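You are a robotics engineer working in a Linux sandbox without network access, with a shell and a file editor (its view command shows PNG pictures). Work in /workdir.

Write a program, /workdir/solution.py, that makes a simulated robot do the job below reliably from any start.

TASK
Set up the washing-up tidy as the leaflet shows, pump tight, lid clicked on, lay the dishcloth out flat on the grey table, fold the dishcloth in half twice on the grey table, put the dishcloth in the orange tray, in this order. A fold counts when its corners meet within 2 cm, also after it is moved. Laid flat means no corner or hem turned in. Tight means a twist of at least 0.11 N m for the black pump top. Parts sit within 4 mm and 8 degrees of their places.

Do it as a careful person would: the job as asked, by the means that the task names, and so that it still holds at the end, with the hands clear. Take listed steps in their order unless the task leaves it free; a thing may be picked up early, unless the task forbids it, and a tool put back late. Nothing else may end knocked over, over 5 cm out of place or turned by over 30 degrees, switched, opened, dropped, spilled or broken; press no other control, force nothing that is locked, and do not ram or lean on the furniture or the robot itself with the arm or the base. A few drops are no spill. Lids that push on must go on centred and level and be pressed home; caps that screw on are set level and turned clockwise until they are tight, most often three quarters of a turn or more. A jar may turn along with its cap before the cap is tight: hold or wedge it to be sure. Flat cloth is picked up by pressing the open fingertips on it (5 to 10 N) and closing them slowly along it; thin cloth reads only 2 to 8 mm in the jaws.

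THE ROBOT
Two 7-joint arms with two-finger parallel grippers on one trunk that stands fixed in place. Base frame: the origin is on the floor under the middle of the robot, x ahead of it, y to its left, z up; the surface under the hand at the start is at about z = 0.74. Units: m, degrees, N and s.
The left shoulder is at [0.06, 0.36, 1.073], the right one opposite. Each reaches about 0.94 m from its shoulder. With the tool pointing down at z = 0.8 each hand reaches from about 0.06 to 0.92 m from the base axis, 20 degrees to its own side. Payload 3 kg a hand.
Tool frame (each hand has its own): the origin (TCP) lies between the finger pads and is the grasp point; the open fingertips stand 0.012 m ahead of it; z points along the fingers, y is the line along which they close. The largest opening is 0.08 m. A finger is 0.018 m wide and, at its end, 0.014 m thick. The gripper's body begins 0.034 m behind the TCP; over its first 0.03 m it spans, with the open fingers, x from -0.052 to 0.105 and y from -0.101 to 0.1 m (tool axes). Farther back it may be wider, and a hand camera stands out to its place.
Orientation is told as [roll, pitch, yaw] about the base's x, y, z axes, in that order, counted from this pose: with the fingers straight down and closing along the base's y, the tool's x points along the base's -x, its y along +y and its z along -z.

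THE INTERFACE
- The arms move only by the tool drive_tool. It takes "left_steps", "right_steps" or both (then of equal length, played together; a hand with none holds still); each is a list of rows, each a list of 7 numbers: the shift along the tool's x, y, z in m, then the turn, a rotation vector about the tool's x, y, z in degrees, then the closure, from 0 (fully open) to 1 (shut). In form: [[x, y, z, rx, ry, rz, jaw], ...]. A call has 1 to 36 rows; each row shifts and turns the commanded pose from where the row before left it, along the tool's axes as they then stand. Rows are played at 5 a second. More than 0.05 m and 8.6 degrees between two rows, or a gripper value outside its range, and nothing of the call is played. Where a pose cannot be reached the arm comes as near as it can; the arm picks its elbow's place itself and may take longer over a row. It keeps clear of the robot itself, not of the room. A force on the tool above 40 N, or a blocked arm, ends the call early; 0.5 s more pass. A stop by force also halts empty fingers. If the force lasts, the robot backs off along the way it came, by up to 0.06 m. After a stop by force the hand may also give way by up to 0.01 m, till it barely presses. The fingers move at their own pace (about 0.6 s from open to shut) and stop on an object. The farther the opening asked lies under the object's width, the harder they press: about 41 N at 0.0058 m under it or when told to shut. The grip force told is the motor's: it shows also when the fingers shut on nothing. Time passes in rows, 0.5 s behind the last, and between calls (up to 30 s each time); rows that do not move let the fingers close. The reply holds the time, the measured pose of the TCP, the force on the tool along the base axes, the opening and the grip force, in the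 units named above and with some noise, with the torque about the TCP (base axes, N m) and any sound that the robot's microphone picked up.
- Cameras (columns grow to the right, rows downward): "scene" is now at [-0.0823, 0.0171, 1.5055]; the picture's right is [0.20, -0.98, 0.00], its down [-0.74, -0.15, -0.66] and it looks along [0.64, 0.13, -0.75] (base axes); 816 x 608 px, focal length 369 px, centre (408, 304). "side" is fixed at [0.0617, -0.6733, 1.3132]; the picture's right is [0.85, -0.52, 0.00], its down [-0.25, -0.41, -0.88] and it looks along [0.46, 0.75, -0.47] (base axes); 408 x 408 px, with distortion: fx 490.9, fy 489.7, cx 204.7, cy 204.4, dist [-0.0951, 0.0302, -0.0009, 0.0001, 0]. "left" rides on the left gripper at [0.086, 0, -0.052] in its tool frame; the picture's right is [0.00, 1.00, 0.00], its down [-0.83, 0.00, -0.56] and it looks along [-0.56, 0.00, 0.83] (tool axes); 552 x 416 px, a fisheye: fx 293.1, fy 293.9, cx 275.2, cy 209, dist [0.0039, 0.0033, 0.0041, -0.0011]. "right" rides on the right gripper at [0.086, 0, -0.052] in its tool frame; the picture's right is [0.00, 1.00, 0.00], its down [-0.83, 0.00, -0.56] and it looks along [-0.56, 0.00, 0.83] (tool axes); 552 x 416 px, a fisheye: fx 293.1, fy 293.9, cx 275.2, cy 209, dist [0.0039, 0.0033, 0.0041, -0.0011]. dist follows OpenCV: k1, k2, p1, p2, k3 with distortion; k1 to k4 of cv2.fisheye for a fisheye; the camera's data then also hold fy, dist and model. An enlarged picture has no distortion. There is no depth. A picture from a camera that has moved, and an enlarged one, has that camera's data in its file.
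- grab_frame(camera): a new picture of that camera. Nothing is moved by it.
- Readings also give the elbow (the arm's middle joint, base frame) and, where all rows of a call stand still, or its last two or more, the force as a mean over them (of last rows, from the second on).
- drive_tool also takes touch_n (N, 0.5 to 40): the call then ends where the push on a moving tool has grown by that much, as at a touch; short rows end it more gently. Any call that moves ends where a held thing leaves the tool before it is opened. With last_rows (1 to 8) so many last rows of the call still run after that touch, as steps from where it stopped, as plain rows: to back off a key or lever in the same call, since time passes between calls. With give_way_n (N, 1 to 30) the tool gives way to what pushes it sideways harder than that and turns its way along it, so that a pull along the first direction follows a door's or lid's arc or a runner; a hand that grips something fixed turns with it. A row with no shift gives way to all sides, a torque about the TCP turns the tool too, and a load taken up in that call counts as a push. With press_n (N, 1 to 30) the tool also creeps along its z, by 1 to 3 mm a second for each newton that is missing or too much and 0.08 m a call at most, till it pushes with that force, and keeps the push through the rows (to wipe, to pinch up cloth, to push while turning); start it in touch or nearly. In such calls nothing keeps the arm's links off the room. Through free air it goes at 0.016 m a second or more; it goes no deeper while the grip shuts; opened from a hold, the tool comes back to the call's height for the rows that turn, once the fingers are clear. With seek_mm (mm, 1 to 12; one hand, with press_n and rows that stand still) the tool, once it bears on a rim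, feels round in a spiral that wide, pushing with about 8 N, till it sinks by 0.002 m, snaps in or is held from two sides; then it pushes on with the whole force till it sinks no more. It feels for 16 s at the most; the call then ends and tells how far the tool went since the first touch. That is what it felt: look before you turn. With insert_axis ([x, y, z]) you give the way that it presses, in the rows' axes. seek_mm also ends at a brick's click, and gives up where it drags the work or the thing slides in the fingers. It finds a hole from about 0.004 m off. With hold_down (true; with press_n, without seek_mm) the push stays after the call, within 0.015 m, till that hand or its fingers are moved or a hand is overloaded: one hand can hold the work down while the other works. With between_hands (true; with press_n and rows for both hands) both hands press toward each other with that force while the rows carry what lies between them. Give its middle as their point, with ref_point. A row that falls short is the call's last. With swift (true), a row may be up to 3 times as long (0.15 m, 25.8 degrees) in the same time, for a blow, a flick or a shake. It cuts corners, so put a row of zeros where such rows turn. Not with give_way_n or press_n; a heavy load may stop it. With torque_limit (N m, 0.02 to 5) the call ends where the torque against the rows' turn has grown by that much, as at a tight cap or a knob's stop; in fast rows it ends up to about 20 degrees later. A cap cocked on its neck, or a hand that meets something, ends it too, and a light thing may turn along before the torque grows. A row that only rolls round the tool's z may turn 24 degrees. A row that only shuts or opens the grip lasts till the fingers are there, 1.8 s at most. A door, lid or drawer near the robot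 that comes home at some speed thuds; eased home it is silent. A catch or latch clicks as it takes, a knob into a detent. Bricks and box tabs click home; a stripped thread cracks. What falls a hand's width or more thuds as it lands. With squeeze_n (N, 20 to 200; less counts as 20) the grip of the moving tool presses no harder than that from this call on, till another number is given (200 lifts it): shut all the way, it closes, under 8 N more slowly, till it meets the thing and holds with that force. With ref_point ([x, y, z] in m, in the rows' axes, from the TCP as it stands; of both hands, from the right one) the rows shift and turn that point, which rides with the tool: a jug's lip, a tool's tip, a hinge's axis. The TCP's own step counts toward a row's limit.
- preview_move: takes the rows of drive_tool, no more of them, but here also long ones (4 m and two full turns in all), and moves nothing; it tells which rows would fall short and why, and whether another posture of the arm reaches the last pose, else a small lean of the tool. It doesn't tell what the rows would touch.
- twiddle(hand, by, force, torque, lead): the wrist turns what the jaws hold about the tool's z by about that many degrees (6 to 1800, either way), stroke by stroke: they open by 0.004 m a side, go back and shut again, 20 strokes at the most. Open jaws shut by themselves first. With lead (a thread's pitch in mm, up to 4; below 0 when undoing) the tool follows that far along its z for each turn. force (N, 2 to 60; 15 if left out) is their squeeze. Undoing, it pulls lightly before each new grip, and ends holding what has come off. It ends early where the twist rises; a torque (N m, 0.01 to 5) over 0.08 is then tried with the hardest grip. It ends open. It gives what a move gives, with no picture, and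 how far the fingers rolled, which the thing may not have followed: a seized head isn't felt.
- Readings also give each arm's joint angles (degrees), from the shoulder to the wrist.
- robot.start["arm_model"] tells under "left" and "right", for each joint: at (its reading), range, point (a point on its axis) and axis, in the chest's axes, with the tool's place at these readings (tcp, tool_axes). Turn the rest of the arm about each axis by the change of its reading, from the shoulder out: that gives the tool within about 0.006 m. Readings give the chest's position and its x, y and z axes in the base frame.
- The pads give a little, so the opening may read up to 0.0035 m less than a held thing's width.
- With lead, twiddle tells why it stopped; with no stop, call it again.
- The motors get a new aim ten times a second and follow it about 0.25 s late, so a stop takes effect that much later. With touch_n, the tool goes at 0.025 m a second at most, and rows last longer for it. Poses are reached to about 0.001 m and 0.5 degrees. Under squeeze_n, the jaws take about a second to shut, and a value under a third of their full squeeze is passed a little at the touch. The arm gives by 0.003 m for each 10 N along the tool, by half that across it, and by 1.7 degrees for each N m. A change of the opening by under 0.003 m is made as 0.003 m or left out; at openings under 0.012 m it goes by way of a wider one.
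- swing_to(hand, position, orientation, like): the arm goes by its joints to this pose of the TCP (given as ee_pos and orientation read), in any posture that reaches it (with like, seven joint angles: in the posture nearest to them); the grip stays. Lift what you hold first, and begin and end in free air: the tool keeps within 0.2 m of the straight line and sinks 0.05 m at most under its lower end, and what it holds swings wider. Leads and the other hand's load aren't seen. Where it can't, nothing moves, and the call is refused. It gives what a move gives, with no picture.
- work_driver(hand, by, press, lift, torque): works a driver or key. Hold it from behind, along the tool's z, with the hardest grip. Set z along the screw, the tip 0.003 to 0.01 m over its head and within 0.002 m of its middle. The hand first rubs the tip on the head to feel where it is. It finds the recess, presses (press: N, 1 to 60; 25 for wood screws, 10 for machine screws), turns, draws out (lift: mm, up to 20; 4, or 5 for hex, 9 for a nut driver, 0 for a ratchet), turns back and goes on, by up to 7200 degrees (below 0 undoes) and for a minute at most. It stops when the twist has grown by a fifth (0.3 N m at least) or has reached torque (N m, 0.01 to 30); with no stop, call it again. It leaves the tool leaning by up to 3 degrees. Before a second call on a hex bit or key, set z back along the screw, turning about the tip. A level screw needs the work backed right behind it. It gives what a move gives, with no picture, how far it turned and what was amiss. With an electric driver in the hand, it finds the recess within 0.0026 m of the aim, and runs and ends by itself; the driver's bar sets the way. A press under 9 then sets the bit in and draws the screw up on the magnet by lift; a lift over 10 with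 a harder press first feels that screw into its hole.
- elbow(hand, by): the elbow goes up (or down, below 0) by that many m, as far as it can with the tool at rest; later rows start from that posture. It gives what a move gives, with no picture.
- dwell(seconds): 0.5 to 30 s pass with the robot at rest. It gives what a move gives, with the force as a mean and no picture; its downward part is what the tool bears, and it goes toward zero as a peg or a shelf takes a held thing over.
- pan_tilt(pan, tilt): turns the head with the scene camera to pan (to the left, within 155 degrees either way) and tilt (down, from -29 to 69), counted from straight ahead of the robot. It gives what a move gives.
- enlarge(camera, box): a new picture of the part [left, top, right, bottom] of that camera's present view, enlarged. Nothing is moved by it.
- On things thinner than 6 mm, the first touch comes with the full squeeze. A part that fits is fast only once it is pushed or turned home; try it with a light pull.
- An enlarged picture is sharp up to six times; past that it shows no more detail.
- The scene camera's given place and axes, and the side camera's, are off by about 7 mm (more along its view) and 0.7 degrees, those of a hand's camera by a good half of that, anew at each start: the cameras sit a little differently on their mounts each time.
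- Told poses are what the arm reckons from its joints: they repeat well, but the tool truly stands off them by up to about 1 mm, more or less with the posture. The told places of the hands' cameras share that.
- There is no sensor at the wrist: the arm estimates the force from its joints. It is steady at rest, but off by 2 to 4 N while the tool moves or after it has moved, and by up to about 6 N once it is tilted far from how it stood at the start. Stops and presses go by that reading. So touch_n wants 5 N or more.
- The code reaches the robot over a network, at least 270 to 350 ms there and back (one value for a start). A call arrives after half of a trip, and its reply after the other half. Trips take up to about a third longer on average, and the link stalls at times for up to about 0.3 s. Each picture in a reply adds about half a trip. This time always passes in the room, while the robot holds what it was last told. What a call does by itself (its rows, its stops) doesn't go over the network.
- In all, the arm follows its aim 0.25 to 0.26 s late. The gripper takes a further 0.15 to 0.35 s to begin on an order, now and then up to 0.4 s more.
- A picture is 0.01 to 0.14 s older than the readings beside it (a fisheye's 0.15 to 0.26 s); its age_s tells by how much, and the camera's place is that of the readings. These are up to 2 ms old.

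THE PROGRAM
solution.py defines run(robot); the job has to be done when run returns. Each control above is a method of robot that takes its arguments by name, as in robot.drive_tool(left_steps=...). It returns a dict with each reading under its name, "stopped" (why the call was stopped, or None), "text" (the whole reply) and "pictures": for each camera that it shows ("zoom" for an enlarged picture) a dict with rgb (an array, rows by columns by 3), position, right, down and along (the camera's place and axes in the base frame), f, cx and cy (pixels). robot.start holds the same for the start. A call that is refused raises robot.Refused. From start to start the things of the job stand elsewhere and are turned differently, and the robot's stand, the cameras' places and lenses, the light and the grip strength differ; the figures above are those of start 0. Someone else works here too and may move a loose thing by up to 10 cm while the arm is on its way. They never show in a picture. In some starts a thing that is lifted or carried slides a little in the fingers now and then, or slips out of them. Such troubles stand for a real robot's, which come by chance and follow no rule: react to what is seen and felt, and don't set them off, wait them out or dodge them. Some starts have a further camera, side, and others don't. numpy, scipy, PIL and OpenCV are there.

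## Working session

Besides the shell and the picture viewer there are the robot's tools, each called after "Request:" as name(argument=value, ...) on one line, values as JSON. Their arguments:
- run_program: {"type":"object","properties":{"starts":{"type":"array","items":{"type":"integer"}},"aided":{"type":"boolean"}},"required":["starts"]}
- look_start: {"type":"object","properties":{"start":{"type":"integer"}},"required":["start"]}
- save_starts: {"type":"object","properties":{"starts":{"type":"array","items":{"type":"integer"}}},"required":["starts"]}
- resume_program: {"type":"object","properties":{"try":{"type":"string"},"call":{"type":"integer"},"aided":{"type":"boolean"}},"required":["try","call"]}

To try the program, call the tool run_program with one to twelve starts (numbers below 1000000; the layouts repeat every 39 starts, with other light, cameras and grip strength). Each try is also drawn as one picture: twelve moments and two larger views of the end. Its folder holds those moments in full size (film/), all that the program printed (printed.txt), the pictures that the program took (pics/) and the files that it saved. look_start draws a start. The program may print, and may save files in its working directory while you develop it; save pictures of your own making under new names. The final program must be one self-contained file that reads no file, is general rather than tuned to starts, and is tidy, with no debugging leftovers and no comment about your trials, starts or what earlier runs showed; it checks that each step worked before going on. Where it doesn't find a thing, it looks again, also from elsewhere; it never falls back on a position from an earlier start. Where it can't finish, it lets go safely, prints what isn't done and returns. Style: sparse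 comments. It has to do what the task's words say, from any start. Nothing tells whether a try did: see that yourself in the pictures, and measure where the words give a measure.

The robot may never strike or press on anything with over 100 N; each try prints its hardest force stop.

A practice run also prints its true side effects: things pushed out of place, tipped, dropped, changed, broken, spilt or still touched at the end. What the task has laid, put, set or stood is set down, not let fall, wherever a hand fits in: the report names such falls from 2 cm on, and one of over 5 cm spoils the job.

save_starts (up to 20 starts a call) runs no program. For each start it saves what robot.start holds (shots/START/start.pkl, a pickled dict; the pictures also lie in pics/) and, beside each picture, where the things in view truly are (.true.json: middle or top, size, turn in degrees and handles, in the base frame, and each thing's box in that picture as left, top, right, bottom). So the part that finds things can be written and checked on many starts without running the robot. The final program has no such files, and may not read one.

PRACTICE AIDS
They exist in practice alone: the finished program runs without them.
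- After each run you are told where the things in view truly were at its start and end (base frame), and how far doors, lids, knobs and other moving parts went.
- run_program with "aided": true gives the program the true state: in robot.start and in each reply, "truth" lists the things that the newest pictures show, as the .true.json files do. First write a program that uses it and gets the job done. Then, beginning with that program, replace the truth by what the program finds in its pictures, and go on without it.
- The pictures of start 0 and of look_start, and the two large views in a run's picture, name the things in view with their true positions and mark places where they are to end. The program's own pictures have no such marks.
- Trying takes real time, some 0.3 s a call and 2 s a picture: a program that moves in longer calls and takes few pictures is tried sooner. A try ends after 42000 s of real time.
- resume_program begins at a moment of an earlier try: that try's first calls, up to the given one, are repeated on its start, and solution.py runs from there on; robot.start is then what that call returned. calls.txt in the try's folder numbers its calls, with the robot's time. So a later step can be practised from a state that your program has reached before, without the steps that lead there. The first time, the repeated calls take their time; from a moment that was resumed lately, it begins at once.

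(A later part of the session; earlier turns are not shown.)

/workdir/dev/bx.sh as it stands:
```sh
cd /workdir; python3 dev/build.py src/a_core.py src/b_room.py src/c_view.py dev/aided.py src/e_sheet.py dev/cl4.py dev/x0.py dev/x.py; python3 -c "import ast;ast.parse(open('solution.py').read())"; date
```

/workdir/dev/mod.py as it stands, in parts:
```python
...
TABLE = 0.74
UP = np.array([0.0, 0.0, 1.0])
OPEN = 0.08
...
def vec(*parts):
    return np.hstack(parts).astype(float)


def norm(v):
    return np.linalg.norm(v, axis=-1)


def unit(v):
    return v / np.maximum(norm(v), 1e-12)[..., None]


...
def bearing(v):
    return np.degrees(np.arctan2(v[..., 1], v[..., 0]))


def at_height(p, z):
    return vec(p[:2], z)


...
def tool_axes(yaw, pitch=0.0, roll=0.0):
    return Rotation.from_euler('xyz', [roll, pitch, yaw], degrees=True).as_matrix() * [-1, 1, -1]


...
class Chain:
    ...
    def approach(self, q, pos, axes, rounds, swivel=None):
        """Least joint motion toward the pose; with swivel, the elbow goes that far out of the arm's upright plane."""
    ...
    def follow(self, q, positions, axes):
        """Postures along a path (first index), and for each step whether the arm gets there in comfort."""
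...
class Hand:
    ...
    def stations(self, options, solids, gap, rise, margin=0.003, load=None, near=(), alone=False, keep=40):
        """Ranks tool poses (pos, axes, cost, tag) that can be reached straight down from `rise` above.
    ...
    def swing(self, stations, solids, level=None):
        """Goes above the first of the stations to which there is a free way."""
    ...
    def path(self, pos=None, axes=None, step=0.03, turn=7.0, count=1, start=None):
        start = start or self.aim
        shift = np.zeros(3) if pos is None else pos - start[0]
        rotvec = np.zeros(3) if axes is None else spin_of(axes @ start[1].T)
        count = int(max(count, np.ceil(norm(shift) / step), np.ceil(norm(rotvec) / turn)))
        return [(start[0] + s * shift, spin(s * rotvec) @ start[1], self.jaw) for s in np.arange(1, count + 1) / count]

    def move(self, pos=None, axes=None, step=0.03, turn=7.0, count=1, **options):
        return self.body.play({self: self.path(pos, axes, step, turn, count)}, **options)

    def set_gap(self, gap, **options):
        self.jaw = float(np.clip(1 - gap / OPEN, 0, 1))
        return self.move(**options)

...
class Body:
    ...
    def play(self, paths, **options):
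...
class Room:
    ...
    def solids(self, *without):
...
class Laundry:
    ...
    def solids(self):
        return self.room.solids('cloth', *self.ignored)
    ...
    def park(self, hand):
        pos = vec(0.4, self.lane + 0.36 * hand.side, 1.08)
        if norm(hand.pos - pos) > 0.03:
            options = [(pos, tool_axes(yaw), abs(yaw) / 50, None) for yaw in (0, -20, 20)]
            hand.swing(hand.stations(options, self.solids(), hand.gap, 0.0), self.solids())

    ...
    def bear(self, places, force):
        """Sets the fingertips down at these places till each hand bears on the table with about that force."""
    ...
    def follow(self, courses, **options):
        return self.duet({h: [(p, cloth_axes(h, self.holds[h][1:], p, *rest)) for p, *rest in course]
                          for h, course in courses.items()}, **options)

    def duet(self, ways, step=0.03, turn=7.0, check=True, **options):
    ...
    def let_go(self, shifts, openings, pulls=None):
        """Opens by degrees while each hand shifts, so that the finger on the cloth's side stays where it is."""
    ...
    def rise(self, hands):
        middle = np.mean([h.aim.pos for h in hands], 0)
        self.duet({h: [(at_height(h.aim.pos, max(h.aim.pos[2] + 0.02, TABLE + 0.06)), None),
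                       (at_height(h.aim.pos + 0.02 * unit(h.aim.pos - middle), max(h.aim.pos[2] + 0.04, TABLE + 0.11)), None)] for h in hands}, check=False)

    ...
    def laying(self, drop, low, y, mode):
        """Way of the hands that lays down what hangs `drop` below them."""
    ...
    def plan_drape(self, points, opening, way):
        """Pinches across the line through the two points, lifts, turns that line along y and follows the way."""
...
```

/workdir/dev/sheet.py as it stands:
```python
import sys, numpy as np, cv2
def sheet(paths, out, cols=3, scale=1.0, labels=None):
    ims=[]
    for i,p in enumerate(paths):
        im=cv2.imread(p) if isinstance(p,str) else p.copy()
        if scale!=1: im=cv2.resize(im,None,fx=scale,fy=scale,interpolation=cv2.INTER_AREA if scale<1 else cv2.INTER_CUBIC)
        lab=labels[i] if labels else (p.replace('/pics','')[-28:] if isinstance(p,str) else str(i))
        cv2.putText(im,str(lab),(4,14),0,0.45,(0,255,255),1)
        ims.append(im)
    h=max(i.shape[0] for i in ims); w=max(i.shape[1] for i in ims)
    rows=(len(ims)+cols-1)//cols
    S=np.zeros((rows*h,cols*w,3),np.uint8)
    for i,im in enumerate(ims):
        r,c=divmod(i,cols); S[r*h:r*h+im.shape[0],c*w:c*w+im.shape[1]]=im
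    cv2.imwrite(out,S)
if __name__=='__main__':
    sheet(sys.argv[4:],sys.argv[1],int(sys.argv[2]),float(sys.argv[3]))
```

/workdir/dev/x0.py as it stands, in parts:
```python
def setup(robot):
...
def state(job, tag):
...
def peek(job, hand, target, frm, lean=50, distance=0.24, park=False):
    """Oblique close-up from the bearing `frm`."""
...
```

```bash
cd /workdir; cat src/b_room.py src/c_view.py src/e_sheet.py dev/aided.py dev/devhead.py dev/build.py dev/fake.py dev/t1.py dev/data.py
```

```text
# ---------------------------------------------------------------- the things

# Round parts as stacked cylinders (radius, from, to) on their own z axis; the pump's spout lies along its x.
ROUND = {
    'bottle': [(0.025, 0, 0.076), (0.02, 0.076, 0.082), (0.013, 0.082, 0.098)],
    'dish': [(0.028, 0, 0.028)],
    'brush': [(0.0235, 0, 0.03), (0.016, 0.03, 0.064)],
    'tin': [(0.022, 0, 0.075)],
    'lid': [(0.0225, 0, 0.017)],
    'pump': [(0.003, 0, 0.05), (0.017, 0.05, 0.0675), (0.01, 0.0675, 0.09)]}
BOXES = {'base': (0.216, 0.08, 0.022), 'block': (0.048, 0.048, 0.056), 'tray': (0.19, 0.24, 0.022)}
WELLS = {'bottle': (-0.07, 0.026), 'dish': (0.0, 0.029), 'tin': (0.07, 0.023)}
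WELL_FLOOR = 0.006
COLLAR = 0.059


def upright(pos, yaw=0.0):
    return Pose(np.array(pos, float), spin(yaw * UP))


def on(pose, local):
    return pose.pos + np.asarray(local, float) @ pose.axes.T


def solids_of(name, pose):
    if name in BOXES:
        return [box(on(pose, UP * BOXES[name][2] / 2), BOXES[name], pose.axes)]
    if name == 'leaflet':
        return [box(on(pose, (0.096, 0, 0.1325)), (0.012, 0.43, 0.335), pose.axes @ spin([0, 36, 0]))]
    solids = [cylinder(pose.pos, pose.axes[:, 2], *part) for part in ROUND[name]]
    if name == 'pump':
        solids.append(box(on(pose, (0.02, 0, 0.0833)), (0.028, 0.007, 0.007), pose.axes))
    return solids


def spheres_of(name, pose):
    rims = [(r * np.cos(a), r * np.sin(a), z) for r, *ends in ROUND[name] for z in ends for a in np.arange(8) * np.pi / 4]
    return balls(on(pose, rims), 0.002)


class Room:
    """What is known of where things are."""

    def __init__(self):
        self.things = {}
        self.wall = None
        self.front = None
        self.cloth = np.zeros((0, 4))

    def solids(self, *without):
        solids = [half_space(TABLE * UP, UP), half_space(vec(0, self.wall, 0), vec(0, -1, 0)),
                  half_space(vec(self.front + 0.705, 0, 0), vec(-1, 0, 0)),
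                  box(vec(self.front + 0.4, self.wall - 1.4, 0.5), (0.9, 1.0, 0.86)),
                  cylinder(vec(-0.1, 0, 0), UP, 0.13, 0, 1.7)]
        if len(self.cloth) and 'cloth' not in without:
            solids.append(cluster(self.cloth))
        return solids + [s for name, pose in self.things.items() if name not in without for s in solids_of(name, pose)]

    def seat(self, name):
        if name in WELLS:
            return on(self.things['base'], (WELLS[name][0], 0, WELL_FLOOR))
        holder, height = {'pump': ('bottle', 0.036), 'brush': ('dish', 0.004), 'lid': ('tin', 0.069)}[name]
        return self.things[holder].pos + height * UP
# ---------------------------------------------------------------- pictures

LENS_AT = vec(0.086, 0, -0.052)
CLEAR_SIGHT = unit(vec(-0.375, 0, 0.927))  # middle of what a hand camera sees past the fingers


class View:
    """A picture and its camera; `mount` corrects the camera's place and turn in the frame `holder`."""

    def __init__(self, picture, holder=np.eye(3), mount=np.zeros(6)):
        self.rgb = np.asarray(picture['rgb'], np.float32)
        self.told = Pose(vec(picture['position']), Rotation.from_matrix(np.c_[picture['right'], picture['down'], picture['along']]).as_matrix())
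        self.focal = vec(picture['f'], picture.get('fy', picture['f']))
        self.centre = vec(picture['cx'], picture['cy'])
        self.fisheye = np.r_[1, picture['dist']][::-1] if picture.get('model') == 'fisheye' else None
        self.holder = holder
        self.correct(mount)

    def correct(self, mount):
        self.pos = self.told.pos + self.holder @ mount[:3]
        self.axes = spin(self.holder @ mount[3:]) @ self.told.axes

    def project(self, points):
        d = (points - self.pos) @ self.axes
        if self.fisheye is None:
            return self.centre + self.focal * d[..., :2] / np.maximum(d[..., 2:], 1e-6)
        off = np.maximum(norm(d[..., :2]), 1e-9)
        angle = np.arctan2(off, d[..., 2])
        return self.centre + self.focal * d[..., :2] * (angle * np.polyval(self.fisheye, angle ** 2) / off)[..., None]

    def rays(self, pixels):
        flat = (pixels - self.centre) / self.focal
        depth = np.ones(flat.shape[:-1])
        if self.fisheye is not None:
            angle = off = np.maximum(norm(flat), 1e-9)
            for _ in range(4):
                angle = off / np.polyval(self.fisheye, angle ** 2)
            depth = off / np.tan(angle)
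        return unit(np.concatenate([flat, depth[..., None]], -1)) @ self.axes.T

    def on_plane(self, pixels, z):
        rays = self.rays(pixels)
        return self.pos + rays * ((z - self.pos[2]) / rays[..., 2])[..., None]

    def sample(self, points, image=None):
        pixels = self.project(points).astype(np.float32)
        return cv2.remap(self.rgb if image is None else image, pixels[..., 0], pixels[..., 1], cv2.INTER_LINEAR)


def ground_grid(centre, half, step, yaw=0.0):
    """Points of a level square, rows running against its x and columns against its y."""
    line = -np.arange(-half, half + step / 2, step)
    return centre + line[:, None, None] * heading(yaw) + line[None, :, None] * heading(yaw + 90)


def viewpoints(target, distance, leans=(0, 10, 20), yaws=np.arange(-180, 180, 15.0)):
    options = []
    for lean in leans:
        for yaw in yaws:
            axes = tool_axes(yaw, 22 - lean)
            options.append((target - axes @ (distance * CLEAR_SIGHT + LENS_AT), axes, abs(lean - leans[0]) / 10, None))
    return options
# ---------------------------------------------------------------- seeing the cloth

# The cloth's own frame has x along a short hem and y along a long one; corners are numbered anticlockwise.
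CLOTH = vec(0.275, 0.33)
CORNERS = np.array([(0, 0), (1, 0), (1, 1), (0, 1)]) * CLOTH
Tip = namedtuple('Tip', 'pos inward fill')
Corner = namedtuple('Corner', 'pos inward number face misfit')


def disc(radius):
    return cv2.getStructuringElement(cv2.MORPH_ELLIPSE, (2 * radius + 1,) * 2)


def soft(depth):
    return np.clip(depth / 0.003 + 0.5, 0, 1)


def plaid(points):
    """Greenness of the cloth at points of its own frame: 1 in the checks, 0 beside it."""
    inside = soft(CLOTH / 2 - np.abs(points - CLOTH / 2)).prod(-1)
    check = soft(np.abs(wrap(points - (0.002, 0.0313), vec(0.0346, 0.0341))) - 0.0037).prod(-1)
    return (inside * (0.26 + 0.74 * check)).astype(np.float32)


def corner_patch(number, face, line):
    a, b = np.meshgrid(line, line, indexing='ij')[::face]
    return plaid(CORNERS[number] + a[..., None] * heading(90 * number)[:2] + b[..., None] * heading(90 * number + 90)[:2])


class Outline:
    """The cloth as seen from above, in a level picture of 1 mm pixels."""
    STEP = 0.001

    def __init__(self, view, centre, half=0.3):
        self.grid = ground_grid(at_height(centre, TABLE + 0.003), half, self.STEP)
        self.image = view.sample(self.grid)
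        red, green, blue = np.log(cv2.GaussianBlur(self.image, (0, 0), 0.9) + 6).transpose(2, 0, 1)
        tint, warmth = green - (red + blue) / 2, green - red
        grey = (np.abs(tint - 0.015) < 0.05) & (np.abs(warmth) < 0.25) & (green > 3.5)
        tint, warmth = tint - np.median(tint[grey]), warmth - np.median(warmth[grey])
        checks = cv2.morphologyEx(((tint > 0.17) & (warmth > 0.15)).astype(np.uint8), cv2.MORPH_OPEN, disc(1))
        if checks.sum() < 2000:
            raise Trouble('the dishcloth is not in view')
        mask = cv2.dilate(checks, disc(10)) & (tint > 0.05) & (warmth > 0.03)
        mask = cv2.morphologyEx(cv2.morphologyEx(mask, cv2.MORPH_CLOSE, disc(4)), cv2.MORPH_OPEN, disc(2))
        contour = max(cv2.findContours(mask, cv2.RETR_EXTERNAL, cv2.CHAIN_APPROX_NONE)[0], key=cv2.contourArea)
        self.mask = cv2.drawContours(np.zeros_like(mask), [contour], 0, 1, -1)
        self.green = np.clip(tint / np.percentile(tint[checks > 0], 50), 0, 1) * cv2.dilate(self.mask, disc(3))
        self.green = self.green.astype(np.float32)
        self.index = contour[:, 0, 1], contour[:, 0, 0]
        self.edge = self.grid[self.index]
        self.area = self.mask.sum() * self.STEP ** 2
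        self.centre = self.grid[self.mask > 0].mean(0)

    def at(self, points, image=None):
        pixels = ((self.grid[0, 0] - points) / self.STEP).astype(np.float32)
        return cv2.remap(self.green if image is None else image, pixels[..., 1], pixels[..., 0], cv2.INTER_LINEAR)

    def tips(self):
        kernel = disc(20).astype(np.float32)
        fill = cv2.filter2D(self.mask.astype(np.float32), -1, kernel / kernel.sum())[self.index]
        tips = []
        for i in np.flatnonzero((fill <= ndimage.minimum_filter1d(fill, 31, mode='wrap')) & (fill < 0.44)):
            near = (self.mask > 0) & (norm(self.grid - self.edge[i]) < 0.025)
            if all(norm(self.edge[i] - tip.pos) > 0.015 for tip in tips):
                tips.append(Tip(self.edge[i], bearing(self.grid[near].mean(0) - self.edge[i]), fill[i]))
        return tips

    def corner(self, tip):
        """The corner of the pattern that looks most like this tip."""
        line, search = np.arange(-10, 53) * self.STEP, np.arange(-20, 59) * self.STEP
        weight = (1 / (1 + (np.hypot(*np.meshgrid(line, line)) / 0.05) ** 4)).astype(np.float32)
        kinds = [(number, face, corner_patch(number, face, line)) for number in range(4) for face in (1, -1)]
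        found = []
        for inward in tip.inward + np.arange(-24, 25, 3):
            a, b = heading(inward - 45), heading(inward + 45)
            seen = self.at(tip.pos + search[:, None, None] * a + search[None, :, None] * b)
            for number, face, patch in kinds:
                misfit, _, (j, i), _ = cv2.minMaxLoc(cv2.matchTemplate(seen, patch, cv2.TM_SQDIFF, mask=weight))
                pos = tip.pos + (search[i] - line[0]) * a + (search[j] - line[0]) * b
                found.append(Corner(pos, inward, number, face, np.sqrt(max(misfit, 0) / (weight ** 2).sum()) + 0.015 * (face < 0)))
        self.found = found  #DEV
        return min(found, key=lambda c: c.misfit)

    def quad(self):
        """Corners where straight lines fitted to the four sides meet."""
        rect = cv2.boxPoints(cv2.minAreaRect((self.edge[:, :2] * 1000).astype(np.float32))) / 1000
        lines = []
        for a, b in zip(rect, np.roll(rect, -1, 0)):
            along = unit(b - a)
            out = vec(along[1], -along[0])
            s, d = (self.edge[:, :2] - a) @ along / norm(b - a), (self.edge[:, :2] - a) @ out
            side = (s > 0.15) & (s < 0.85) & (np.abs(d) < 0.04)
            slope, offset = np.polyfit(s[side], d[side], 1) if side.sum() > 20 else (0, 0)
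            lines.append((a + offset * out, b - a + slope * out))
        return np.array([vec(p + u * np.linalg.solve(np.c_[u, -v], q - p)[0], TABLE) for (p, u), (q, v) in zip(lines, lines[1:] + lines[:1])])


class Sheet:
    """The whole pattern laid over the picture, bent a little to fit."""

    def __init__(self, outline):
        self.outline = outline
        self.points = np.stack(np.meshgrid(*(np.arange(-0.016, side + 0.016, 0.002) for side in CLOTH), indexing='ij'), -1)
        self.pattern = plaid(self.points)
        smooth = cv2.GaussianBlur(outline.green, (0, 0), 1.5)
        slope = np.gradient(smooth, axis=0) + 1j * np.gradient(smooth, axis=1)
        weave = np.degrees(np.angle((slope ** 4).sum())) / 4
        found = []
        for yaw, face in lattice(weave + np.arange(0, 360, 90), [1, -1]):
            grid = ground_grid(outline.centre, 0.26, 0.002, yaw + 180)[:, ::int(face)]
            misfit, _, (j, i), _ = cv2.minMaxLoc(cv2.matchTemplate(outline.at(grid, smooth), self.pattern, cv2.TM_SQDIFF))
            terms = np.zeros((10, 2))
            terms[1:3] = np.array([heading(yaw)[:2], heading(yaw + 90 * face)[:2]]) * 0.15
            terms[0] = grid[i, j, :2] + (CLOTH / 2 - self.points[0, 0]) @ terms[1:3] / 0.15
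            found.append((misfit, terms))
        self.misfit, self.terms = min((self.bend(terms, smooth) for _, terms in sorted(found, key=lambda f: f[0])[:4]), key=lambda f: f[0])
        self.seen = outline.at(self.place(self.points))

    @staticmethod
    def powers(points):
        x, y = np.moveaxis((points - CLOTH / 2) / 0.15, -1, 0)
        return np.stack([x ** (n - k) * y ** k for n in range(4) for k in range(n + 1)], -1)

    def place(self, points, terms=None):
        flat = self.powers(np.asarray(points)) @ (self.terms if terms is None else terms)
        return np.concatenate([flat, np.full(flat.shape[:-1] + (1,), TABLE)], -1)

    def bend(self, terms, smooth):
        powers = self.powers(self.points).reshape(-1, 10)
        stiffness = np.diag(np.repeat([0, 1e5, 1e5, 3e5, 3e5, 3e5, 6e5, 6e5, 6e5, 6e5], 2))
        slopes = [-g / self.outline.STEP for g in np.gradient(smooth)]
        start, wanted = terms, cv2.GaussianBlur(self.pattern, (0, 0), 0.7)
        for _ in range(12):
            world = self.place(self.points, terms)
            error = (self.outline.at(world, smooth) - wanted).ravel()
            slope = np.stack([self.outline.at(world, g).ravel() for g in slopes], -1)
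            rows = (powers[:, :, None] * slope[:, None, :]).reshape(-1, 20)
            weighted = rows.T / (1 + (error / 0.25) ** 2)
            terms = terms - np.linalg.solve(weighted @ rows + stiffness, weighted @ error + stiffness @ (terms - start).ravel()).reshape(10, 2)
        return np.sqrt(np.mean(error ** 2)), terms

    def missing(self):
        """Area of each corner's check that is not where it should be."""
        gone = (self.pattern > 0.9) & (self.seen < 0.4)
        return np.array([(gone & (norm(self.points - corner) < 0.04)).sum() * 4e-6 for corner in CORNERS])
NAMES = {'tidy base': 'base', 'brown soap bottle': 'bottle', 'black pump top': 'pump', 'pump block': 'block', 'brush dish': 'dish',
         'round pot brush': 'brush', 'steel tin': 'tin', 'wooden tin lid': 'lid', 'orange tray': 'tray', 'tidy leaflet': 'leaflet'}


def project(p, X):
    d = np.asarray(X, float) - p['position']; x = d @ p['right']; y = d @ p['down']; z = d @ p['along']
    if p.get('model') == 'fisheye':
        r = np.hypot(x, y) + 1e-12; t = np.arctan2(r, z); k = p['dist']; t2 = t * t
        s = t * (1 + t2 * (k[0] + t2 * (k[1] + t2 * (k[2] + t2 * k[3])))) / r
    else: s = 1 / np.maximum(z, 1e-6)
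    return np.stack([p['cx'] + p['f'] * x * s, p['cy'] + p.get('fy', p['f']) * y * s], -1)


class TrueEyes:
    def __init__(self, body, room):
        self.body, self.room = body, room
        self.side = None
        self.take(body.robot.start, body.robot.start['pictures'].get('left') if body.robot.start.get('pictures') else None)

    def look(self, camera='left'):
        r = self.body.call('grab_frame', camera=camera)
        self.take(r, r['pictures'][camera] if camera == 'left' else None)
        return r['pictures'][camera]

    def take(self, reply, pic):
        room = self.room
        for t in reply.get('truth', []):
            _LOG['truth'][t['name']] = t
            if t['name'] == 'grey table':
                room.wall, room.front = t['top'][1] + 0.459, t['top'][0] - 0.3525
                room.things.setdefault('leaflet', upright((t['top'][0] + 0.096, t['top'][1] + 0.17, TABLE)))
            if t['name'] == 'dishcloth':
                c = np.array(t['centre']); room.cloth = balls([vec(c[:2] + d, t['top_z'] - 0.06) for d in lattice([-0.03, 0.03], [-0.03, 0.03])], 0.06)
            n = NAMES.get(t['name'])
            if n is None: continue
            c = np.array(t['centre'])
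            if n == 'leaflet':
                room.things[n] = upright(at_height(c, TABLE) - 0.0965 * heading(t['yaw'] + 90), t['yaw'] + 90)
            elif n == 'pump':
                if t['tilt'] < 20:
                    s = heading(t['yaw'] - 90)
                    room.things[n] = upright(c - 0.0085 * s - 0.045 * UP, t['yaw'] - 90)
                else:
                    el = np.radians(90 - t['tilt'])
                    a = heading(t['yaw'] - 90) * np.cos(el) + UP * np.sin(el)
                    best = []
                    for sg in (1, -1):
                        s = sg * heading(t['yaw']) * np.cos(np.radians(24)) - UP * np.sin(np.radians(24))
                        s = unit(s - a * (s @ a))
                        P = Pose(c - 0.0085 * s - 0.045 * a, np.c_[s, np.cross(a, s), a])
                        v = 0
                        if pic is not None:
                            uv = project(pic, on(P, [(0.02, 0, 0.0833), (0.028, 0, 0.0833), (0, 0, 0.085), (0, 0, 0.06), (-0.012, 0, 0.06), (0.012, 0, 0.06)])).astype(int)
                            im = pic['rgb']; v = im[np.clip(uv[:, 1], 0, im.shape[0] - 1), np.clip(uv[:, 0], 0, im.shape[1] - 1)].mean()
                            v -= im[np.clip(project(pic, on(P, [(0, 0, 0.01), (0, 0, 0.025)])).astype(int)[:, 1], 0, im.shape[0] - 1), np.clip(project(pic, on(P, [(0, 0, 0.01), (0, 0, 0.025)])).astype(int)[:, 0], 0, im.shape[1] - 1)].mean() * 0.5
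                        best.append((v, sg, P))
                    if pic is not None or n not in room.things:
                        room.things[n] = min(best, key=lambda b: b[0])[2]
            else:
                room.things[n] = upright(c - t['size'][2] / 2 * UP, t['yaw'])


def show(*names):
    for k, t in _LOG['truth'].items():
        if NAMES.get(k) in names: log('   TRUE', NAMES[k], t['centre'], 'yaw', t['yaw'], 'tilt', t['tilt'], t['foot_top_z'], {a: b for a, b in t.items() if a not in ('name', 'centre', 'size', 'yaw', 'tilt', 'foot_top_z', 'box')} or '')
import os, sys, time, pickle
_LOG = {'f': None, 't0': time.time(), 'n': 0, 'truth': {}, 'rec': []}
def log(*a):
    if _LOG['f'] is None:
        _LOG['f'] = open('log.txt', 'w', buffering=1) if 'runs' in os.getcwd() else sys.stdout
        np.set_printoptions(precision=4, suppress=True, linewidth=220)
    print(*a, file=_LOG['f'])
def start_no():
    return int(os.getcwd().split('start')[-1].split('_')[0])
def trace(body, control, arguments, reply):
    _LOG['n'] += 1
    for t in reply.get('truth', []) or []:
        _LOG['truth'][t['name']] = t
    opts = {k: (np.round(v, 3).tolist() if isinstance(v, (list, float)) else v) for k, v in arguments.items() if not k.endswith('_steps') and k not in ('like', 'position', 'orientation', 'hand', 'insert_axis')}
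    hands = [h for h in (body.left, body.right) if h.name + '_steps' in arguments or arguments.get('hand') == h.name]
    n = [len(v) for k, v in arguments.items() if k.endswith('_steps')][:1]
    known = ('stopped', 'text', 't', 'chest position', 'chest axes', 'head pan, tilt', 'pictures', 'truth', 'taken')
    extra = {k: v for k, v in reply.items() if k not in known and not k.startswith(('left', 'right', 'stopped'))}
    s = ' '.join('%s%s o%s F%s T%s g%.4f' % (h.name[0].upper(), h.pos.tolist(), reply[h.name + '_orientation'], h.force.tolist(), np.round(h.torque, 2).tolist(), h.gap) for h in hands if h.name + '_ee_pos' in reply)
    extra.update({k[-10:]: v for k, v in reply.items() if k.endswith('mean force') and any(k.startswith(h.name) for h in hands) and 'press_n' in arguments})
    log('  #%d t%.1f %s%s %s %s %s %s' % (_LOG['n'], reply.get('t', -1), control[:5], n or '', opts or '', s.replace(', ', ','), 'STOP:' + reply['stopped'].split('; the comm')[0].replace('stopped in ', '').replace('the force on the tool changed by as much as was asked', 'touch') if reply.get('stopped') else '', extra or ''))
    _LOG['rec'].append((control, arguments, {k: v for k, v in reply.items() if k != 'pictures'}))
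    if 'runs' in os.getcwd():
        with open('rec.pkl', 'ab') as f: pickle.dump(_LOG['rec'][-1], f)
def resumed(robot):
    """Fills in what a resumed start lacks; tells whether this is a resumed run."""
    if 'arm_model' in robot.start and robot.start.get('t', 0) == 0: return False
    s = pickle.load(open('/workdir/shots/0/start.pkl', 'rb'))
    log('resumed with', [k for k in robot.start if not k.startswith(('left', 'right'))])
    robot.start.setdefault('arm_model', s['arm_model'])
    return True
"""build.py [final] parts...: concatenates src parts into solution.py (or dev/mod.py with 'mod')."""
import sys,re
args=sys.argv[1:]
final='final' in args; mod='mod' in args
parts=[a for a in args if a not in('final','mod')]
out=[]
for i,p in enumerate(parts):
    s=open('/workdir/'+p).read().strip('\n')
    if final:
        s=re.sub(r'(?ms)^ *#DEV\{.*?#DEV\}\n?','',s)
        s='\n'.join(l for l in s.split('\n') if '#DEV' not in l).replace(' as e:',':')
    out.append(s)
    if i==0 and not final: out.append(open('/workdir/dev/devhead.py').read())
open('/workdir/dev/mod.py' if mod else '/workdir/solution.py','w').write('\n\n\n'.join(out)+'\n')
"""Kinematic stand-in for the robot: only for catching coding errors and timing plans."""
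import sys; sys.path.insert(0,'/workdir/dev')
import numpy as np, mod
from mod import *
from truth import truth, start
class Fake:
    class Refused(Exception): pass
    def __init__(s,n):
        s.start=dict(start(n)); s.T=truth(n); s.start['truth']=list(s.T.values()); s.b=Body(s); s.t=0; s.first=True
        s.q={h.name:h.q for h in (s.b.left,s.b.right)}; s.gap={'left':0.08,'right':0.08}
    def reply(s):
        r={'t':s.t,'stopped':None,'text':'','pictures':s.start['pictures']}
        for h in (s.b.left,s.b.right):
            p,a=h.chain.pose(s.q[h.name]); n=h.name
            r.update({n+'_ee_pos':p.round(4).tolist(),n+'_orientation':Rotation.from_matrix(a*[-1,1,-1]).as_euler('xyz',degrees=True).round(1).tolist(),n+'_ft_force':[0,0,0],n+'_ft_torque':[0,0,0],n+'_joint angles':s.q[n].round(1).tolist(),n+'_finger_gap':s.gap[n],n+'_grasp_force':0})
        return r
    def swing_to(s,hand,position,orientation,like): s.q[hand]=np.array(like); s.t+=2; return s.reply()
    def drive_tool(s,left_steps=None,right_steps=None,**kw):
        for h,rows in ((s.b.left,left_steps),(s.b.right,right_steps)):
            if not rows: continue
            p,a=h.chain.pose(s.q[h.name])
            for r in rows:
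                assert norm(np.array(r[:3]))<0.0501 and (norm(np.array(r[3:6]))<8.6 or abs(r[5])<24.01),r
                p=p+a@r[:3]; a=a@spin(r[3:6]); s.q[h.name]=h.chain.approach(s.q[h.name],p,a,3); s.gap[h.name]=0.08*(1-r[6])
        s.t+=0.8+0.2*len(left_steps or right_steps); return s.reply()
    def __getattr__(s,n): return lambda **kw: s.reply()
import sys; sys.path.insert(0,'/workdir/dev')
from fake import *
import time,pic,data,glob
flatpic=pic.load(glob.glob('/workdir/runs/015_start14/pics/073*zoom.png')[0]); flatC=None
for n in map(int,sys.argv[1:]):
    print('=====',n)
    mod.start_no=lambda:n
    if n not in mod.STARTS: mod.STARTS.append(n)
    f=Fake(n); f.start['pictures']['zoom']=f.start['pictures']['scene']
    orig=f.drive_tool; st={'n':0}
    def dt(**kw):
        if kw.get('touch_n')==5 and len(kw['left_steps'])>14: kw={k:v[:5] for k,v in kw.items() if 'steps' in k}; stop='touch'
        else: stop=None
        if kw.get('swift'): return f.reply()
        r=orig(**kw); r['stopped']=stop
        for h in('left','right'):
            if r[h+'_finger_gap']<0.001: r[h+'_finger_gap']=0.004
            if r[h+'_ee_pos'][2]<0.756: r[h+'_ft_force']=[0,0,12 if r[h+'_finger_gap']>0.01 else 8]
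        return r
    f.drive_tool=dt
    t=f.T['grey table']['top']; x=max(t[0]-0.3525+0.025,0.34); y=t[1]-0.16
    def rect(c,a,b,d): return np.array([vec(c,TABLE+.001)+i*a/2*heading(d)+j*b/2*heading(d+90) for i,j in((-1,1),(-1,-1),(1,-1),(1,1))])
    flat=rect((x+.165,y),.33,.275,0)
    def state():
        c=f.T['dishcloth']
        if st['n']<3: return np.array(c['own_corners']),0.3
        C=flat.copy()
        if st['n']==3: C[3]+=(-.02,-.02,0); return C,0.9
        if st['n']==4: C[1,2]+=.01; return C,0.98
        return C,0.99
    def ct(say=None):
        if say and say.startswith('pass'): st['n']+=1
        return state()
    class Paint:
        def sample(s,G):
            C=flat; P=np.stack([(G-C[0])@unit(C[1]-C[0]),(G-C[0])@unit(C[3]-C[0])],-1); g=plaid(P)[...,None]
            return ((1-g)*np.array([130,130,130])+g*np.array([55,100,70])).astype(np.float32)
    O=mod.Outline
    class Out(O):
        def __init__(s,v,c): O.__init__(s,v if st['n']<3 else Paint(),c)
    mod.Outline=Out
    mod.cloth_truth=ct; mod.fake_quad=lambda q,s: rect((x+.085,y),.164,.276,0)
    t0=time.time(); mod.run(f); print('cpu %.1f'%(time.time()-t0),'sim %.0f'%f.t); mod.Outline=O
"""Pictures of earlier tries with their truth and the hand's pose."""
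import glob,pickle,sys,numpy as np
sys.path.insert(0,'/workdir/dev')
import pic
def recs(d):
    f=open(d+'/rec.pkl','rb');R=[]
    while 1:
        try:R.append(pickle.load(f))
        except EOFError: return R
def shots(d):
    """(path, control, arguments, truth by name, last readings)"""
    P=[p for p in sorted(glob.glob(d+'/pics/*.png')) if '/000_' not in p]; out=[]; last={}; T={}
    for c,a,r in recs(d):
        last.update({k:v for k,v in r.items() if k.startswith(('left','right'))})
        if c in('enlarge','grab_frame'):
            T={**T,**{t['name']:t for t in r.get('truth',[])}}
            out.append((P[len(out)],c,a,T,dict(last)))
    return out
```

```bash
cd /workdir; grep -n "def " dev/cl0.py dev/cl1.py dev/cl2.py | awk -F: '{print $1":"$3}' | tr '\n' ' ' | sed 's/ \+/ /g' | cut -c1-3000; echo; ls runs | sed 's/_start.*//' | uniq -c | tr '\n' ' '; grep -h "RESULT\|nudge" runs/015_start*/log.txt | grep -v "pass" | head -50
```

```text
dev/cl0.py:def disc(radius) dev/cl0.py: def __init__(self, view, centre, half=0.3) dev/cl0.py: def tips(self) dev/cl0.py:def cloth_truth(say=None) dev/cl0.py: def __init__(self, body, room) dev/cl0.py: def solids(self) dev/cl0.py: def park(self, hand) dev/cl0.py: def look(self, hand, tag='') dev/cl0.py: def survey(self, tag, centre=None) dev/cl0.py: def tray_grips(self, pose) dev/cl0.py: def slide_tray(self, goal) dev/cl0.py: def pinch_options(self, pinch) dev/cl0.py: def plan_pinches(self, pinches, courses) dev/cl0.py: def pinch(self, pinches, stations, force=7) dev/cl0.py: def follow(self, courses, **options) dev/cl0.py: def duet(self, ways, step=0.03, turn=7.0, check=True, **options) dev/cl0.py: def release(self, hands, opening=0.06) dev/cl0.py: def drag_one(self, hand) dev/cl0.py: def laying(self, span, away) dev/cl0.py: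 def spread(self, tips, away) dev/cl0.py: def fold(self, starts, ends, geometry, drop, arch, single=None) dev/cl0.py:def fake_rect(rect, C, A, B) dev/cl0.py:def run(robot) dev/cl0.py: def halves(P, axis) dev/cl1.py:def disc(radius) dev/cl1.py: def __init__(self, view, centre, half=0.3) dev/cl1.py: def tips(self) dev/cl1.py: def quad(self) dev/cl1.py:def cloth_truth(say=None) dev/cl1.py:def spins(v) dev/cl1.py:def cloth_axes(hand, style, pos, inward, share=1, tilt=0) dev/cl1.py: def __init__(self, body, room) dev/cl1.py: def solids(self) dev/cl1.py: def park(self, hand) dev/cl1.py: def look(self, hand, tag='') dev/cl1.py: def scene(self, tag) dev/cl1.py: def survey(self, tag, centre=None, distance=0.45) dev/cl1.py: def tray_grips(self, pose) dev/cl1.py: def slide_tray(self, goal) dev/cl1.py: def plan(self, pinches, courses) dev/cl1.py: def pinch(self, pinches, holds, force=7) dev/cl1.py: def follow(self, courses, **options) dev/cl1.py: def duet(self, ways, step=0.03, turn=7.0, check=True, **options) dev/cl1.py: def let_go(self, shifts, opening, **options) dev/cl1.py: def rise(self, hands) dev/cl1.py: def laying(self, depth, away) dev/cl1.py: def plan_spread(self, tips, centre, inset, opening, edge) dev/cl1.py: def spread(self, plan, jog) dev/cl1.py: def plan_drape(self, points, inward, opening, length, place, direction, roll, low, height=0.0, twists=None) dev/cl1.py: def drape(self, plan, force) dev/cl1.py:def fake_quad(q, stage) dev/cl1.py:def spread_of(C) dev/cl1.py:def run(robot) dev/cl2.py:def disc(radius) dev/cl2.py: def __init__(self, view, centre, half=0.3) dev/cl2.py: def tips(self) dev/cl2.py: def quad(self) dev/cl2.py:def cloth_truth(say=None) dev/cl2.py:def spins(v) dev/cl2.py:def cloth_axes(hand, style, pos, inward, share=1, tilt=0) dev/cl2.py: def __init__(self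, body, room) dev/cl2.py: def solids(self) dev/cl2.py: def park(self, hand) dev/cl2.py: def look(self, hand, tag='') dev/cl2.py: def scene(self, tag) dev/cl2.py: def survey(self, tag, centre=None, distance=0.45) dev/cl2.py: def tray_grips(self, pose) dev/cl2.py: def slide_tray(self, goal) dev/cl2.py: def plan(self, pinches, courses) dev/cl2.py: def pinch(self

      1 002       1 003       1 004       3 005      12 006       4 007       2 008       4 009       8 010       5 011       1 012      12 013      12 014      12 015      12 016       1 017 RESULT fold1 2 (0.044, 0.0035) -70 [0.019 0.075 0.075 0.019] 0.47 0.764
RESULT fold2 2 (0.058, 8, 25, 0.034, 0) 180 0.057 [[-1.0, -14.0], [14.0, -28.0], [10.0, 29.0], [-21.0, 12.0]] 0.28 0.777
RESULT moved 2 (0.012, 0.044) 0.033 [[6.0, -21.0], [-7.0, 7.0], [1.0, 11.0], [0.0, 2.0]] 0.25 0.782
RESULT fold1 3 (0.044, 0.0035) 110 [0.034 0.01  0.01  0.034] 0.51 0.759
RESULT fold2 3 (0.068, 8, 0, 0.021, 0) 180 0.041 [[20.0, 6.0], [1.0, 0.0], [-7.0, -10.0], [-14.0, 5.0]] 0.27 0.766
RESULT moved 3 (0.012, 0.044) 0.042 [[22.0, 3.0], [5.0, 8.0], [-14.0, -19.0], [-11.0, 10.0]] 0.27 0.773
RESULT fold1 0 (0.058, 0) 110 [0.061 0.045 0.045 0.061] 0.47 0.756
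RESULT fold2 0 (0.058, 8, 0, 0.021, 0) 180 0.066 [[16.0, 34.0], [-9.0, 3.0], [-25.0, -17.0], [17.0, -20.0]] 0.23 0.765
RESULT moved 0 (0.025, 0.058) 0.059 [[16.0, 32.0], [-4.0, -3.0], [-26.0, -8.0], [13.0, -21.0]] 0.22 0.77
RESULT fold1 4 (0.058, 0.0035) 110 [0.036 0.034 0.034 0.036] 0.49 0.764
RESULT fold2 4 (0.068, 8, 0, 0.024, 0.007) 0 0.037 [[-12.0, -7.0], [-1.0, -6.0], [-12.0, 9.0], [23.0, 3.0]] 0.24 0.773
RESULT moved 4 (0.03, 0.076) 0.047 [[-2.0, -12.0], [-3.0, -2.0], [-21.0, 9.0], [25.0, 3.0]] 0.24 0.781
RESULT fold1 8 (0.044, 0.0035) -70 [0.011 0.007 0.007 0.011] 0.51 0.755
RESULT fold2 8 (0.078, 8, 25, 0.034, 0) 0 0.041 [[-10.0, -2.0], [-9.0, -13.0], [26.0, 9.0], [-8.0, 6.0]] 0.27 0.769
RESULT moved 8 (0.012, 0.044) 0.043 [[-11.0, -1.0], [-8.0, -8.0], [29.0, 11.0], [-11.0, -2.0]] 0.26 0.771
RESULT fold1 5 (0.058, 0.0035) 110 [0.022 0.032 0.032 0.022] 0.46 0.756
RESULT fold2 5 (0.068, 8, 25, 0.034, 0) 0 0.055 [[-6.0, 6.0], [-5.0, -18.0], [-21.0, 3.0], [31.0, 9.0]] 0.25 0.773
RESULT moved 5 (0.03, 0.076) 0.040 [[-2.0, -7.0], [0.0, -15.0], [-15.0, 8.0], [15.0, 13.0]] 0.24 0.776
RESULT fold1 6 (0.058, 0) 70 [0.008 0.011 0.011 0.008] 0.5 0.759
RESULT fold2 6 (0.078, 8, 0, 0.021, 0) 0 0.046 [[-7.0, 25.0], [-5.0, 1.0], [-4.0, -21.0], [14.0, -4.0]] 0.28 0.765
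RESULT moved 6 (0.025, 0.058) 0.067 [[-7.0, 6.0], [-3.0, -11.0], [-12.0, -25.0], [22.0, 31.0]] 0.25 0.775
RESULT fold1 7 (0.058, 0) 110 [0.009 0.021 0.021 0.009] 0.51 0.758
RESULT fold2 7 (0.078, 8, 0, 0.024, 0.007) 0 0.061 [[-4.0, -0.0], [-21.0, 24.0], [27.0, -13.0], [-0.0, -9.0]] 0.23 0.77
RESULT moved 7 (0.025, 0.058) 0.075 [[0.0, -18.0], [-24.0, -6.0], [17.0, 49.0], [7.0, -25.0]] 0.22 0.783
RESULT fold1 9 (0.044, 0.0035) 110 [0.036 0.009 0.009 0.036] 0.51 0.76
RESULT fold2 9 (0.058, 5, 0, 0.021, 0) 180 0.049 [[16.0, 1.0], [5.0, 1.0], [-29.0, -17.0], [8.0, 14.0]] 0.28 0.765
RESULT moved 9 (0.012, 0.044) 0.035 [[15.0, 0.0], [8.0, 0.0], [-17.0, -11.0], [-6.0, 11.0]] 0.27 0.771
RESULT fold1 1 (0.058, 0) -70 [0.04  0.018 0.018 0.04 ] 0.53 0.758
RESULT fold2 1 (0.058, 8, 0, 0.024, 0.007) 180 0.118 [[-42.0, -55.0], [59.0, -29.0], [5.0, 53.0], [-23.0, 32.0]] 0.29 0.784
RESULT moved 1 (0.025, 0.058) 0.134 [[-30.0, 10.0], [70.0, 32.0], [-7.0, 8.0], [-34.0, -51.0]] 0.22 0.809
```

```bash
cd /workdir; ls runs/017_start0 runs/017_start0/pics | head -60; cat runs/017_start0/printed.txt
```

```text
runs/017_start0:
calls.txt
film
film.png
log.txt
pics
printed.txt
rec.pkl
solution.py
top01.png
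top02.png
top03.png
top04.png
top05.png

runs/017_start0/pics:
082_zoom.json
082_zoom.png
083_scene.json
083_scene.png
084_scene.json
084_scene.png
094_scene.json
094_scene.png
096_scene.json
096_scene.png
098_scene.json
098_scene.png
101_scene.json
101_scene.png
105_zoom.json
105_zoom.png
113_scene.json
113_scene.png
115_zoom.json
115_zoom.png
117_zoom.json
117_zoom.png
125_scene.json
125_scene.png
127_scene.json
127_scene.png
129_zoom.json
129_zoom.png
133_scene.json
133_scene.png
136_scene.json
136_scene.png
138_zoom.json
138_zoom.png
flat         open 0.98 top  9 ( 440  111   1) ( 452 -164   1) ( 778 -142   3) ( 772  122   1) | 03 332 12 327 01 275 32 264 max 429
held 0.0037 0.003
pinched      open 0.83 top 18 ( 469  112   1) ( 482 -165   1) ( 752 -151   2) ( 745  121   1) | 03 276 12 270 01 277 32 272 max 389
hang         open 0.09 top 219 ( 347  112  62) ( 331 -159  62) ( 342 -164  80) ( 348  108  62) | 03 4 12 22 01 271 32 273 max 277
laid         open 0.47 top 26 ( 444  115   6) ( 440 -160   1) ( 458 -166   1) ( 445  110   1) | 03 7 12 19 01 275 32 276 max 281
free         open 0.49 top 26 ( 444  116   6) ( 443 -161   1) ( 458 -165   1) ( 445  110   1) | 03 8 12 16 01 277 32 275 max 281
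ironed       open 0.48 top 18 ( 448  113   6) ( 444 -163   2) ( 460 -168   1) ( 449  107   1) | 03 8 12 17 01 276 32 275 max 281
held 0.003
pinched      open 0.40 top 38 ( 451   87   7) ( 447 -136   4) ( 461 -150   1) ( 452   83   1) | 03 7 12 20 01 223 32 233 max 237
hang         open 0.10 top 204 ( 479  -26  52) ( 465  -46  57) ( 477  -56  32) ( 485  -33  55) | 03 10 12 29 01 25 32 33 max 36
laid         open 0.24 top 39 ( 448  -54  13) ( 446  -68   1) ( 468  -31   2) ( 457  -55   9) | 03 10 12 43 01 19 32 27 max 43
free         open 0.26 top 30 ( 449  -55  13) ( 446  -69   1) ( 468  -32   2) ( 457  -56  10) | 03 9 12 43 01 19 32 28 max 43
```

```bash
cd /workdir; python3 dev/sheet.py dev/v/a.png 3 1.0 runs/017_start0/top0[1-5].png
```

```text
(no output)
```

View /workdir/dev/v/a.png

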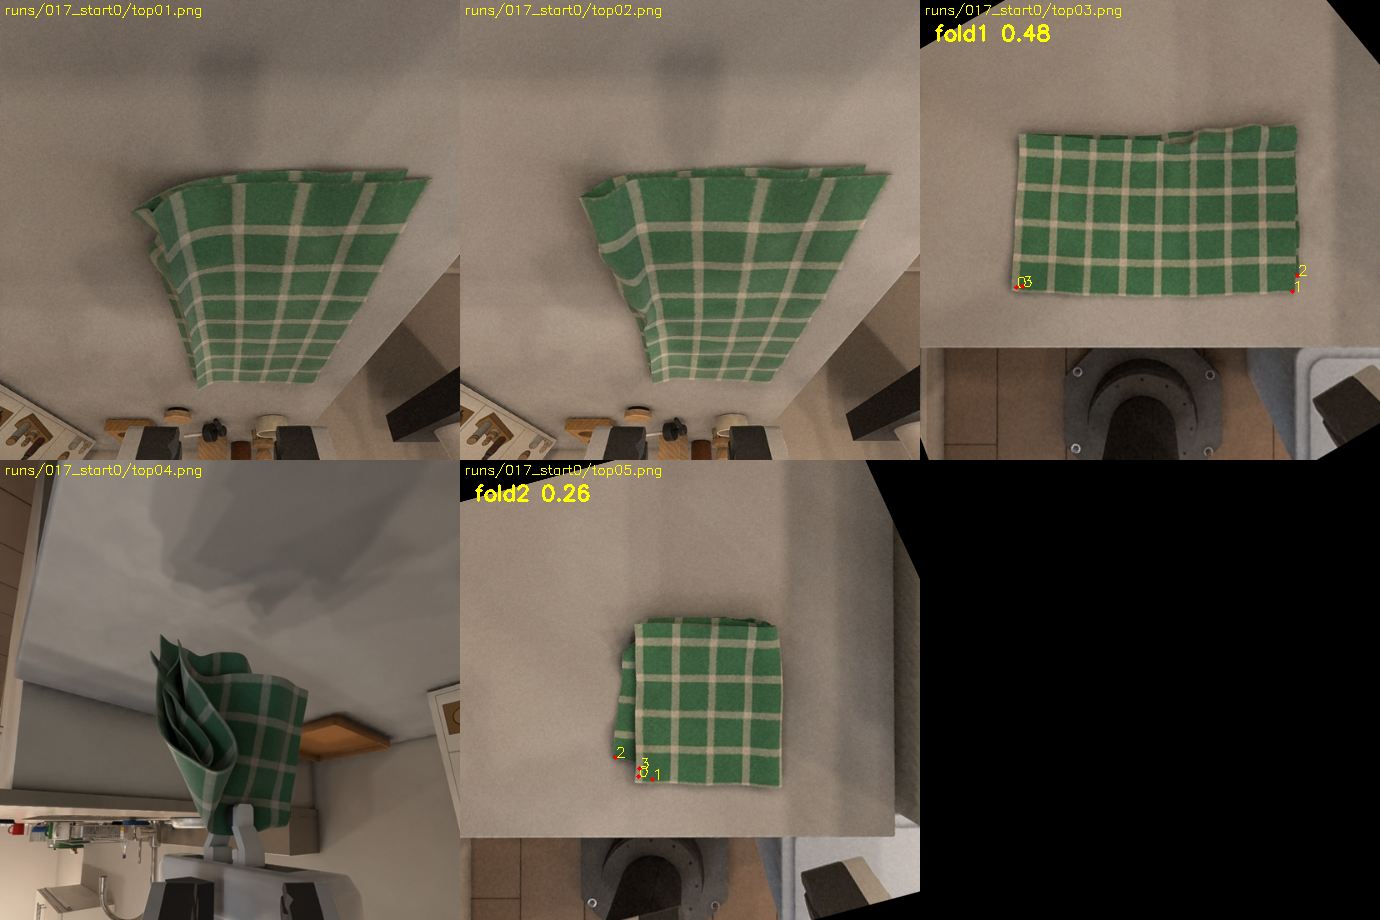

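```bash
cd /workdir; cat > dev/x.py <<'EOF'
def close(job, hands, opening, shut):
    last = max(shut, 0.014)
    gaps = list(np.linspace(opening, last, 8)[1:]) + [shut]
    job.body.play({h: [(h.aim.pos, h.aim.axes, 1 - g / OPEN) for g in gaps] for h in hands})
    if any(h.gap > shut + 0.012 for h in hands): job.body.play({h: h.path(count=2) for h in hands})


def gather(job, places, steps):
    """steps: (opening, force, shut)"""
    hands = list(places)
    for n, (opening, force, shut) in enumerate(steps):
        if n:
            job.body.play({h: [(at_height(h.aim.pos, TABLE + 0.02), h.aim.axes, h.jaw)] * 2 + [(at_height(h.aim.pos, TABLE + 0.02), h.aim.axes, 1 - opening / OPEN)] * 4 for h in hands})
        job.bear(places, force)
        close(job, hands, opening, shut)
    print('   held', [h.gap for h in hands])


def hover(job, pinches, holds):
    job.holds = holds
    job.body.play({h: [(h.aim.pos, h.aim.axes, 1 - p.opening / OPEN)] for h, p in pinches.items()})
    middle = np.mean([p.pos for p in pinches.values()], 0)
    for hand in sorted(pinches, key=lambda h: h.side):
        if hand.side < 0: job.park(hand.other)
        station = holds[hand].station
        aside = station.above + 0.04 * unit(at_height(station.pos - middle, 0)) + 0.02 * UP
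        q = hand.chain.approach(station.q, aside, station.axes, 5)
        hand.swing([station._replace(above=aside, q=q)], job.solids())
    job.duet({h: [(s.above, s.axes), (at_height(s.pos, TABLE + 0.034), s.axes), (at_height(s.pos, TABLE + 0.026), s.axes)] for h, (s, *_) in holds.items()}, step=0.025)


def drag(job, hand, pos, shift, force):
    hand.set_gap(0)
    job.duet({hand: [(at_height(pos, TABLE + 0.07), None), (at_height(pos, TABLE + 0.03), None)]}, check=False)
    job.bear({hand: pos}, force)
    job.duet({hand: [(hand.aim.pos + shift, None)]}, step=0.004, check=False)
    hand.move(hand.aim.pos + 0.06 * UP, step=0.015)


def run(robot):
    k = int(os.getcwd().split('/')[-1][:3]) - 18
    print('variant', k, 'began', time.strftime('%H:%M:%S'))
    body, room, job = setup(robot)
    left, right = job.hands
    C = state(job, 'flat')
    a, b = (C[0] + C[3]) / 2, (C[1] + C[2]) / 2
    u = unit(b - a); mid = (a + b) / 2
    steps = [[(0.078, 8, 0.013)], [(0.078, 8, 0.03), (0.072, 8, 0)], [(0.06, 8, 0)]][k % 3]
    cost, pinches, holds, courses = job.plan_drape(np.array([mid - 0.115 * u, mid + 0.115 * u]), steps[0][0], job.laying(0.155, 0.022, job.lane, 'edge'))
    hover(job, pinches, holds)
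    gather(job, {h: p.pos for h, p in pinches.items()}, steps)
    state(job, 'pinched')
    job.follow({h: c[:9] for h, c in courses.items()}, step=0.04)
    state(job, 'hang')
    job.follow({h: c[9:] for h, c in courses.items()}, step=0.025)
    x = left.pos[0]
    job.let_go({h: vec(0.016, 0, 0) for h in pinches}, {h: 0.036 for h in pinches})
    job.rise(job.hands)
    C = state(job, 'free')
    job.park(left)
    job.thick = 0.002
    shift = at_height(C[2] - C[1], 0)
    if norm(shift) < 0.008: shift = vec(-0.012, 0, 0)
    print('drag', shift.round(3))
    drag(job, right, C[1] + vec(0.03, 0.025, 0), shift, 4)
    C = state(job, 'dragged')
    peek(job, right, vec(x - 0.03, job.lane - 0.08, TABLE), -90, 55, 0.22)
    a, b = (C[0] + C[3]) / 2, (C[1] + C[2]) / 2
    u = unit(at_height(b - a, 0)); v = np.cross(UP, u); v *= np.sign(v[0])
    depth, steps = [(0.045, [(0.064, 18, 0)]), (0.045, [(0.078, 15, 0.03), (0.072, 10, 0)]), (0.045, [(0.078, 18, 0.016)])][k % 3]
    pos = (a + b) / 2 + depth * v
    options = [(at_height(pos, TABLE + 0.021), tool_axes(bearing(u) + t), 0, None) for t in (-90, 90)]
    right.set_gap(steps[0][0])
    right.swing(right.stations(options, job.solids(), 0.078, 0.07), job.solids())
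    right.move(at_height(pos, TABLE + 0.03))
    gather(job, {right: pos}, steps)
    state(job, 'pinched')
    right.move(at_height(pos, TABLE + 0.21), step=0.025)
    state(job, 'hang')
    job.duet({right: [(at_height(pos, TABLE + h) + vec(0, y, 0), None) for y, h in ((0.06, 0.17), (-0.04, 0.1), (-0.11, 0.04), (-0.14, 0.026))]}, step=0.025)
    state(job, 'laid')
    job.let_go({right: vec(0, -0.016, 0)}, {right: 0.036}); job.rise([right])
    C = state(job, 'free')
    job.thick = 0.004
    shift = at_height(C[1] - C[0], 0)
    print('drag', shift.round(3))
    drag(job, right, C[0] + vec(0.035, -0.03, 0), shift, 4)
    C = state(job, 'dragged')
    peek(job, right, at_height(C.mean(0), TABLE) + vec(0.03, -0.06, 0), -150, 55, 0.22)
    print('ended', time.strftime('%H:%M:%S'))
EOF
bash dev/bx.sh
```

```text
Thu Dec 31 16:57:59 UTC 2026
```

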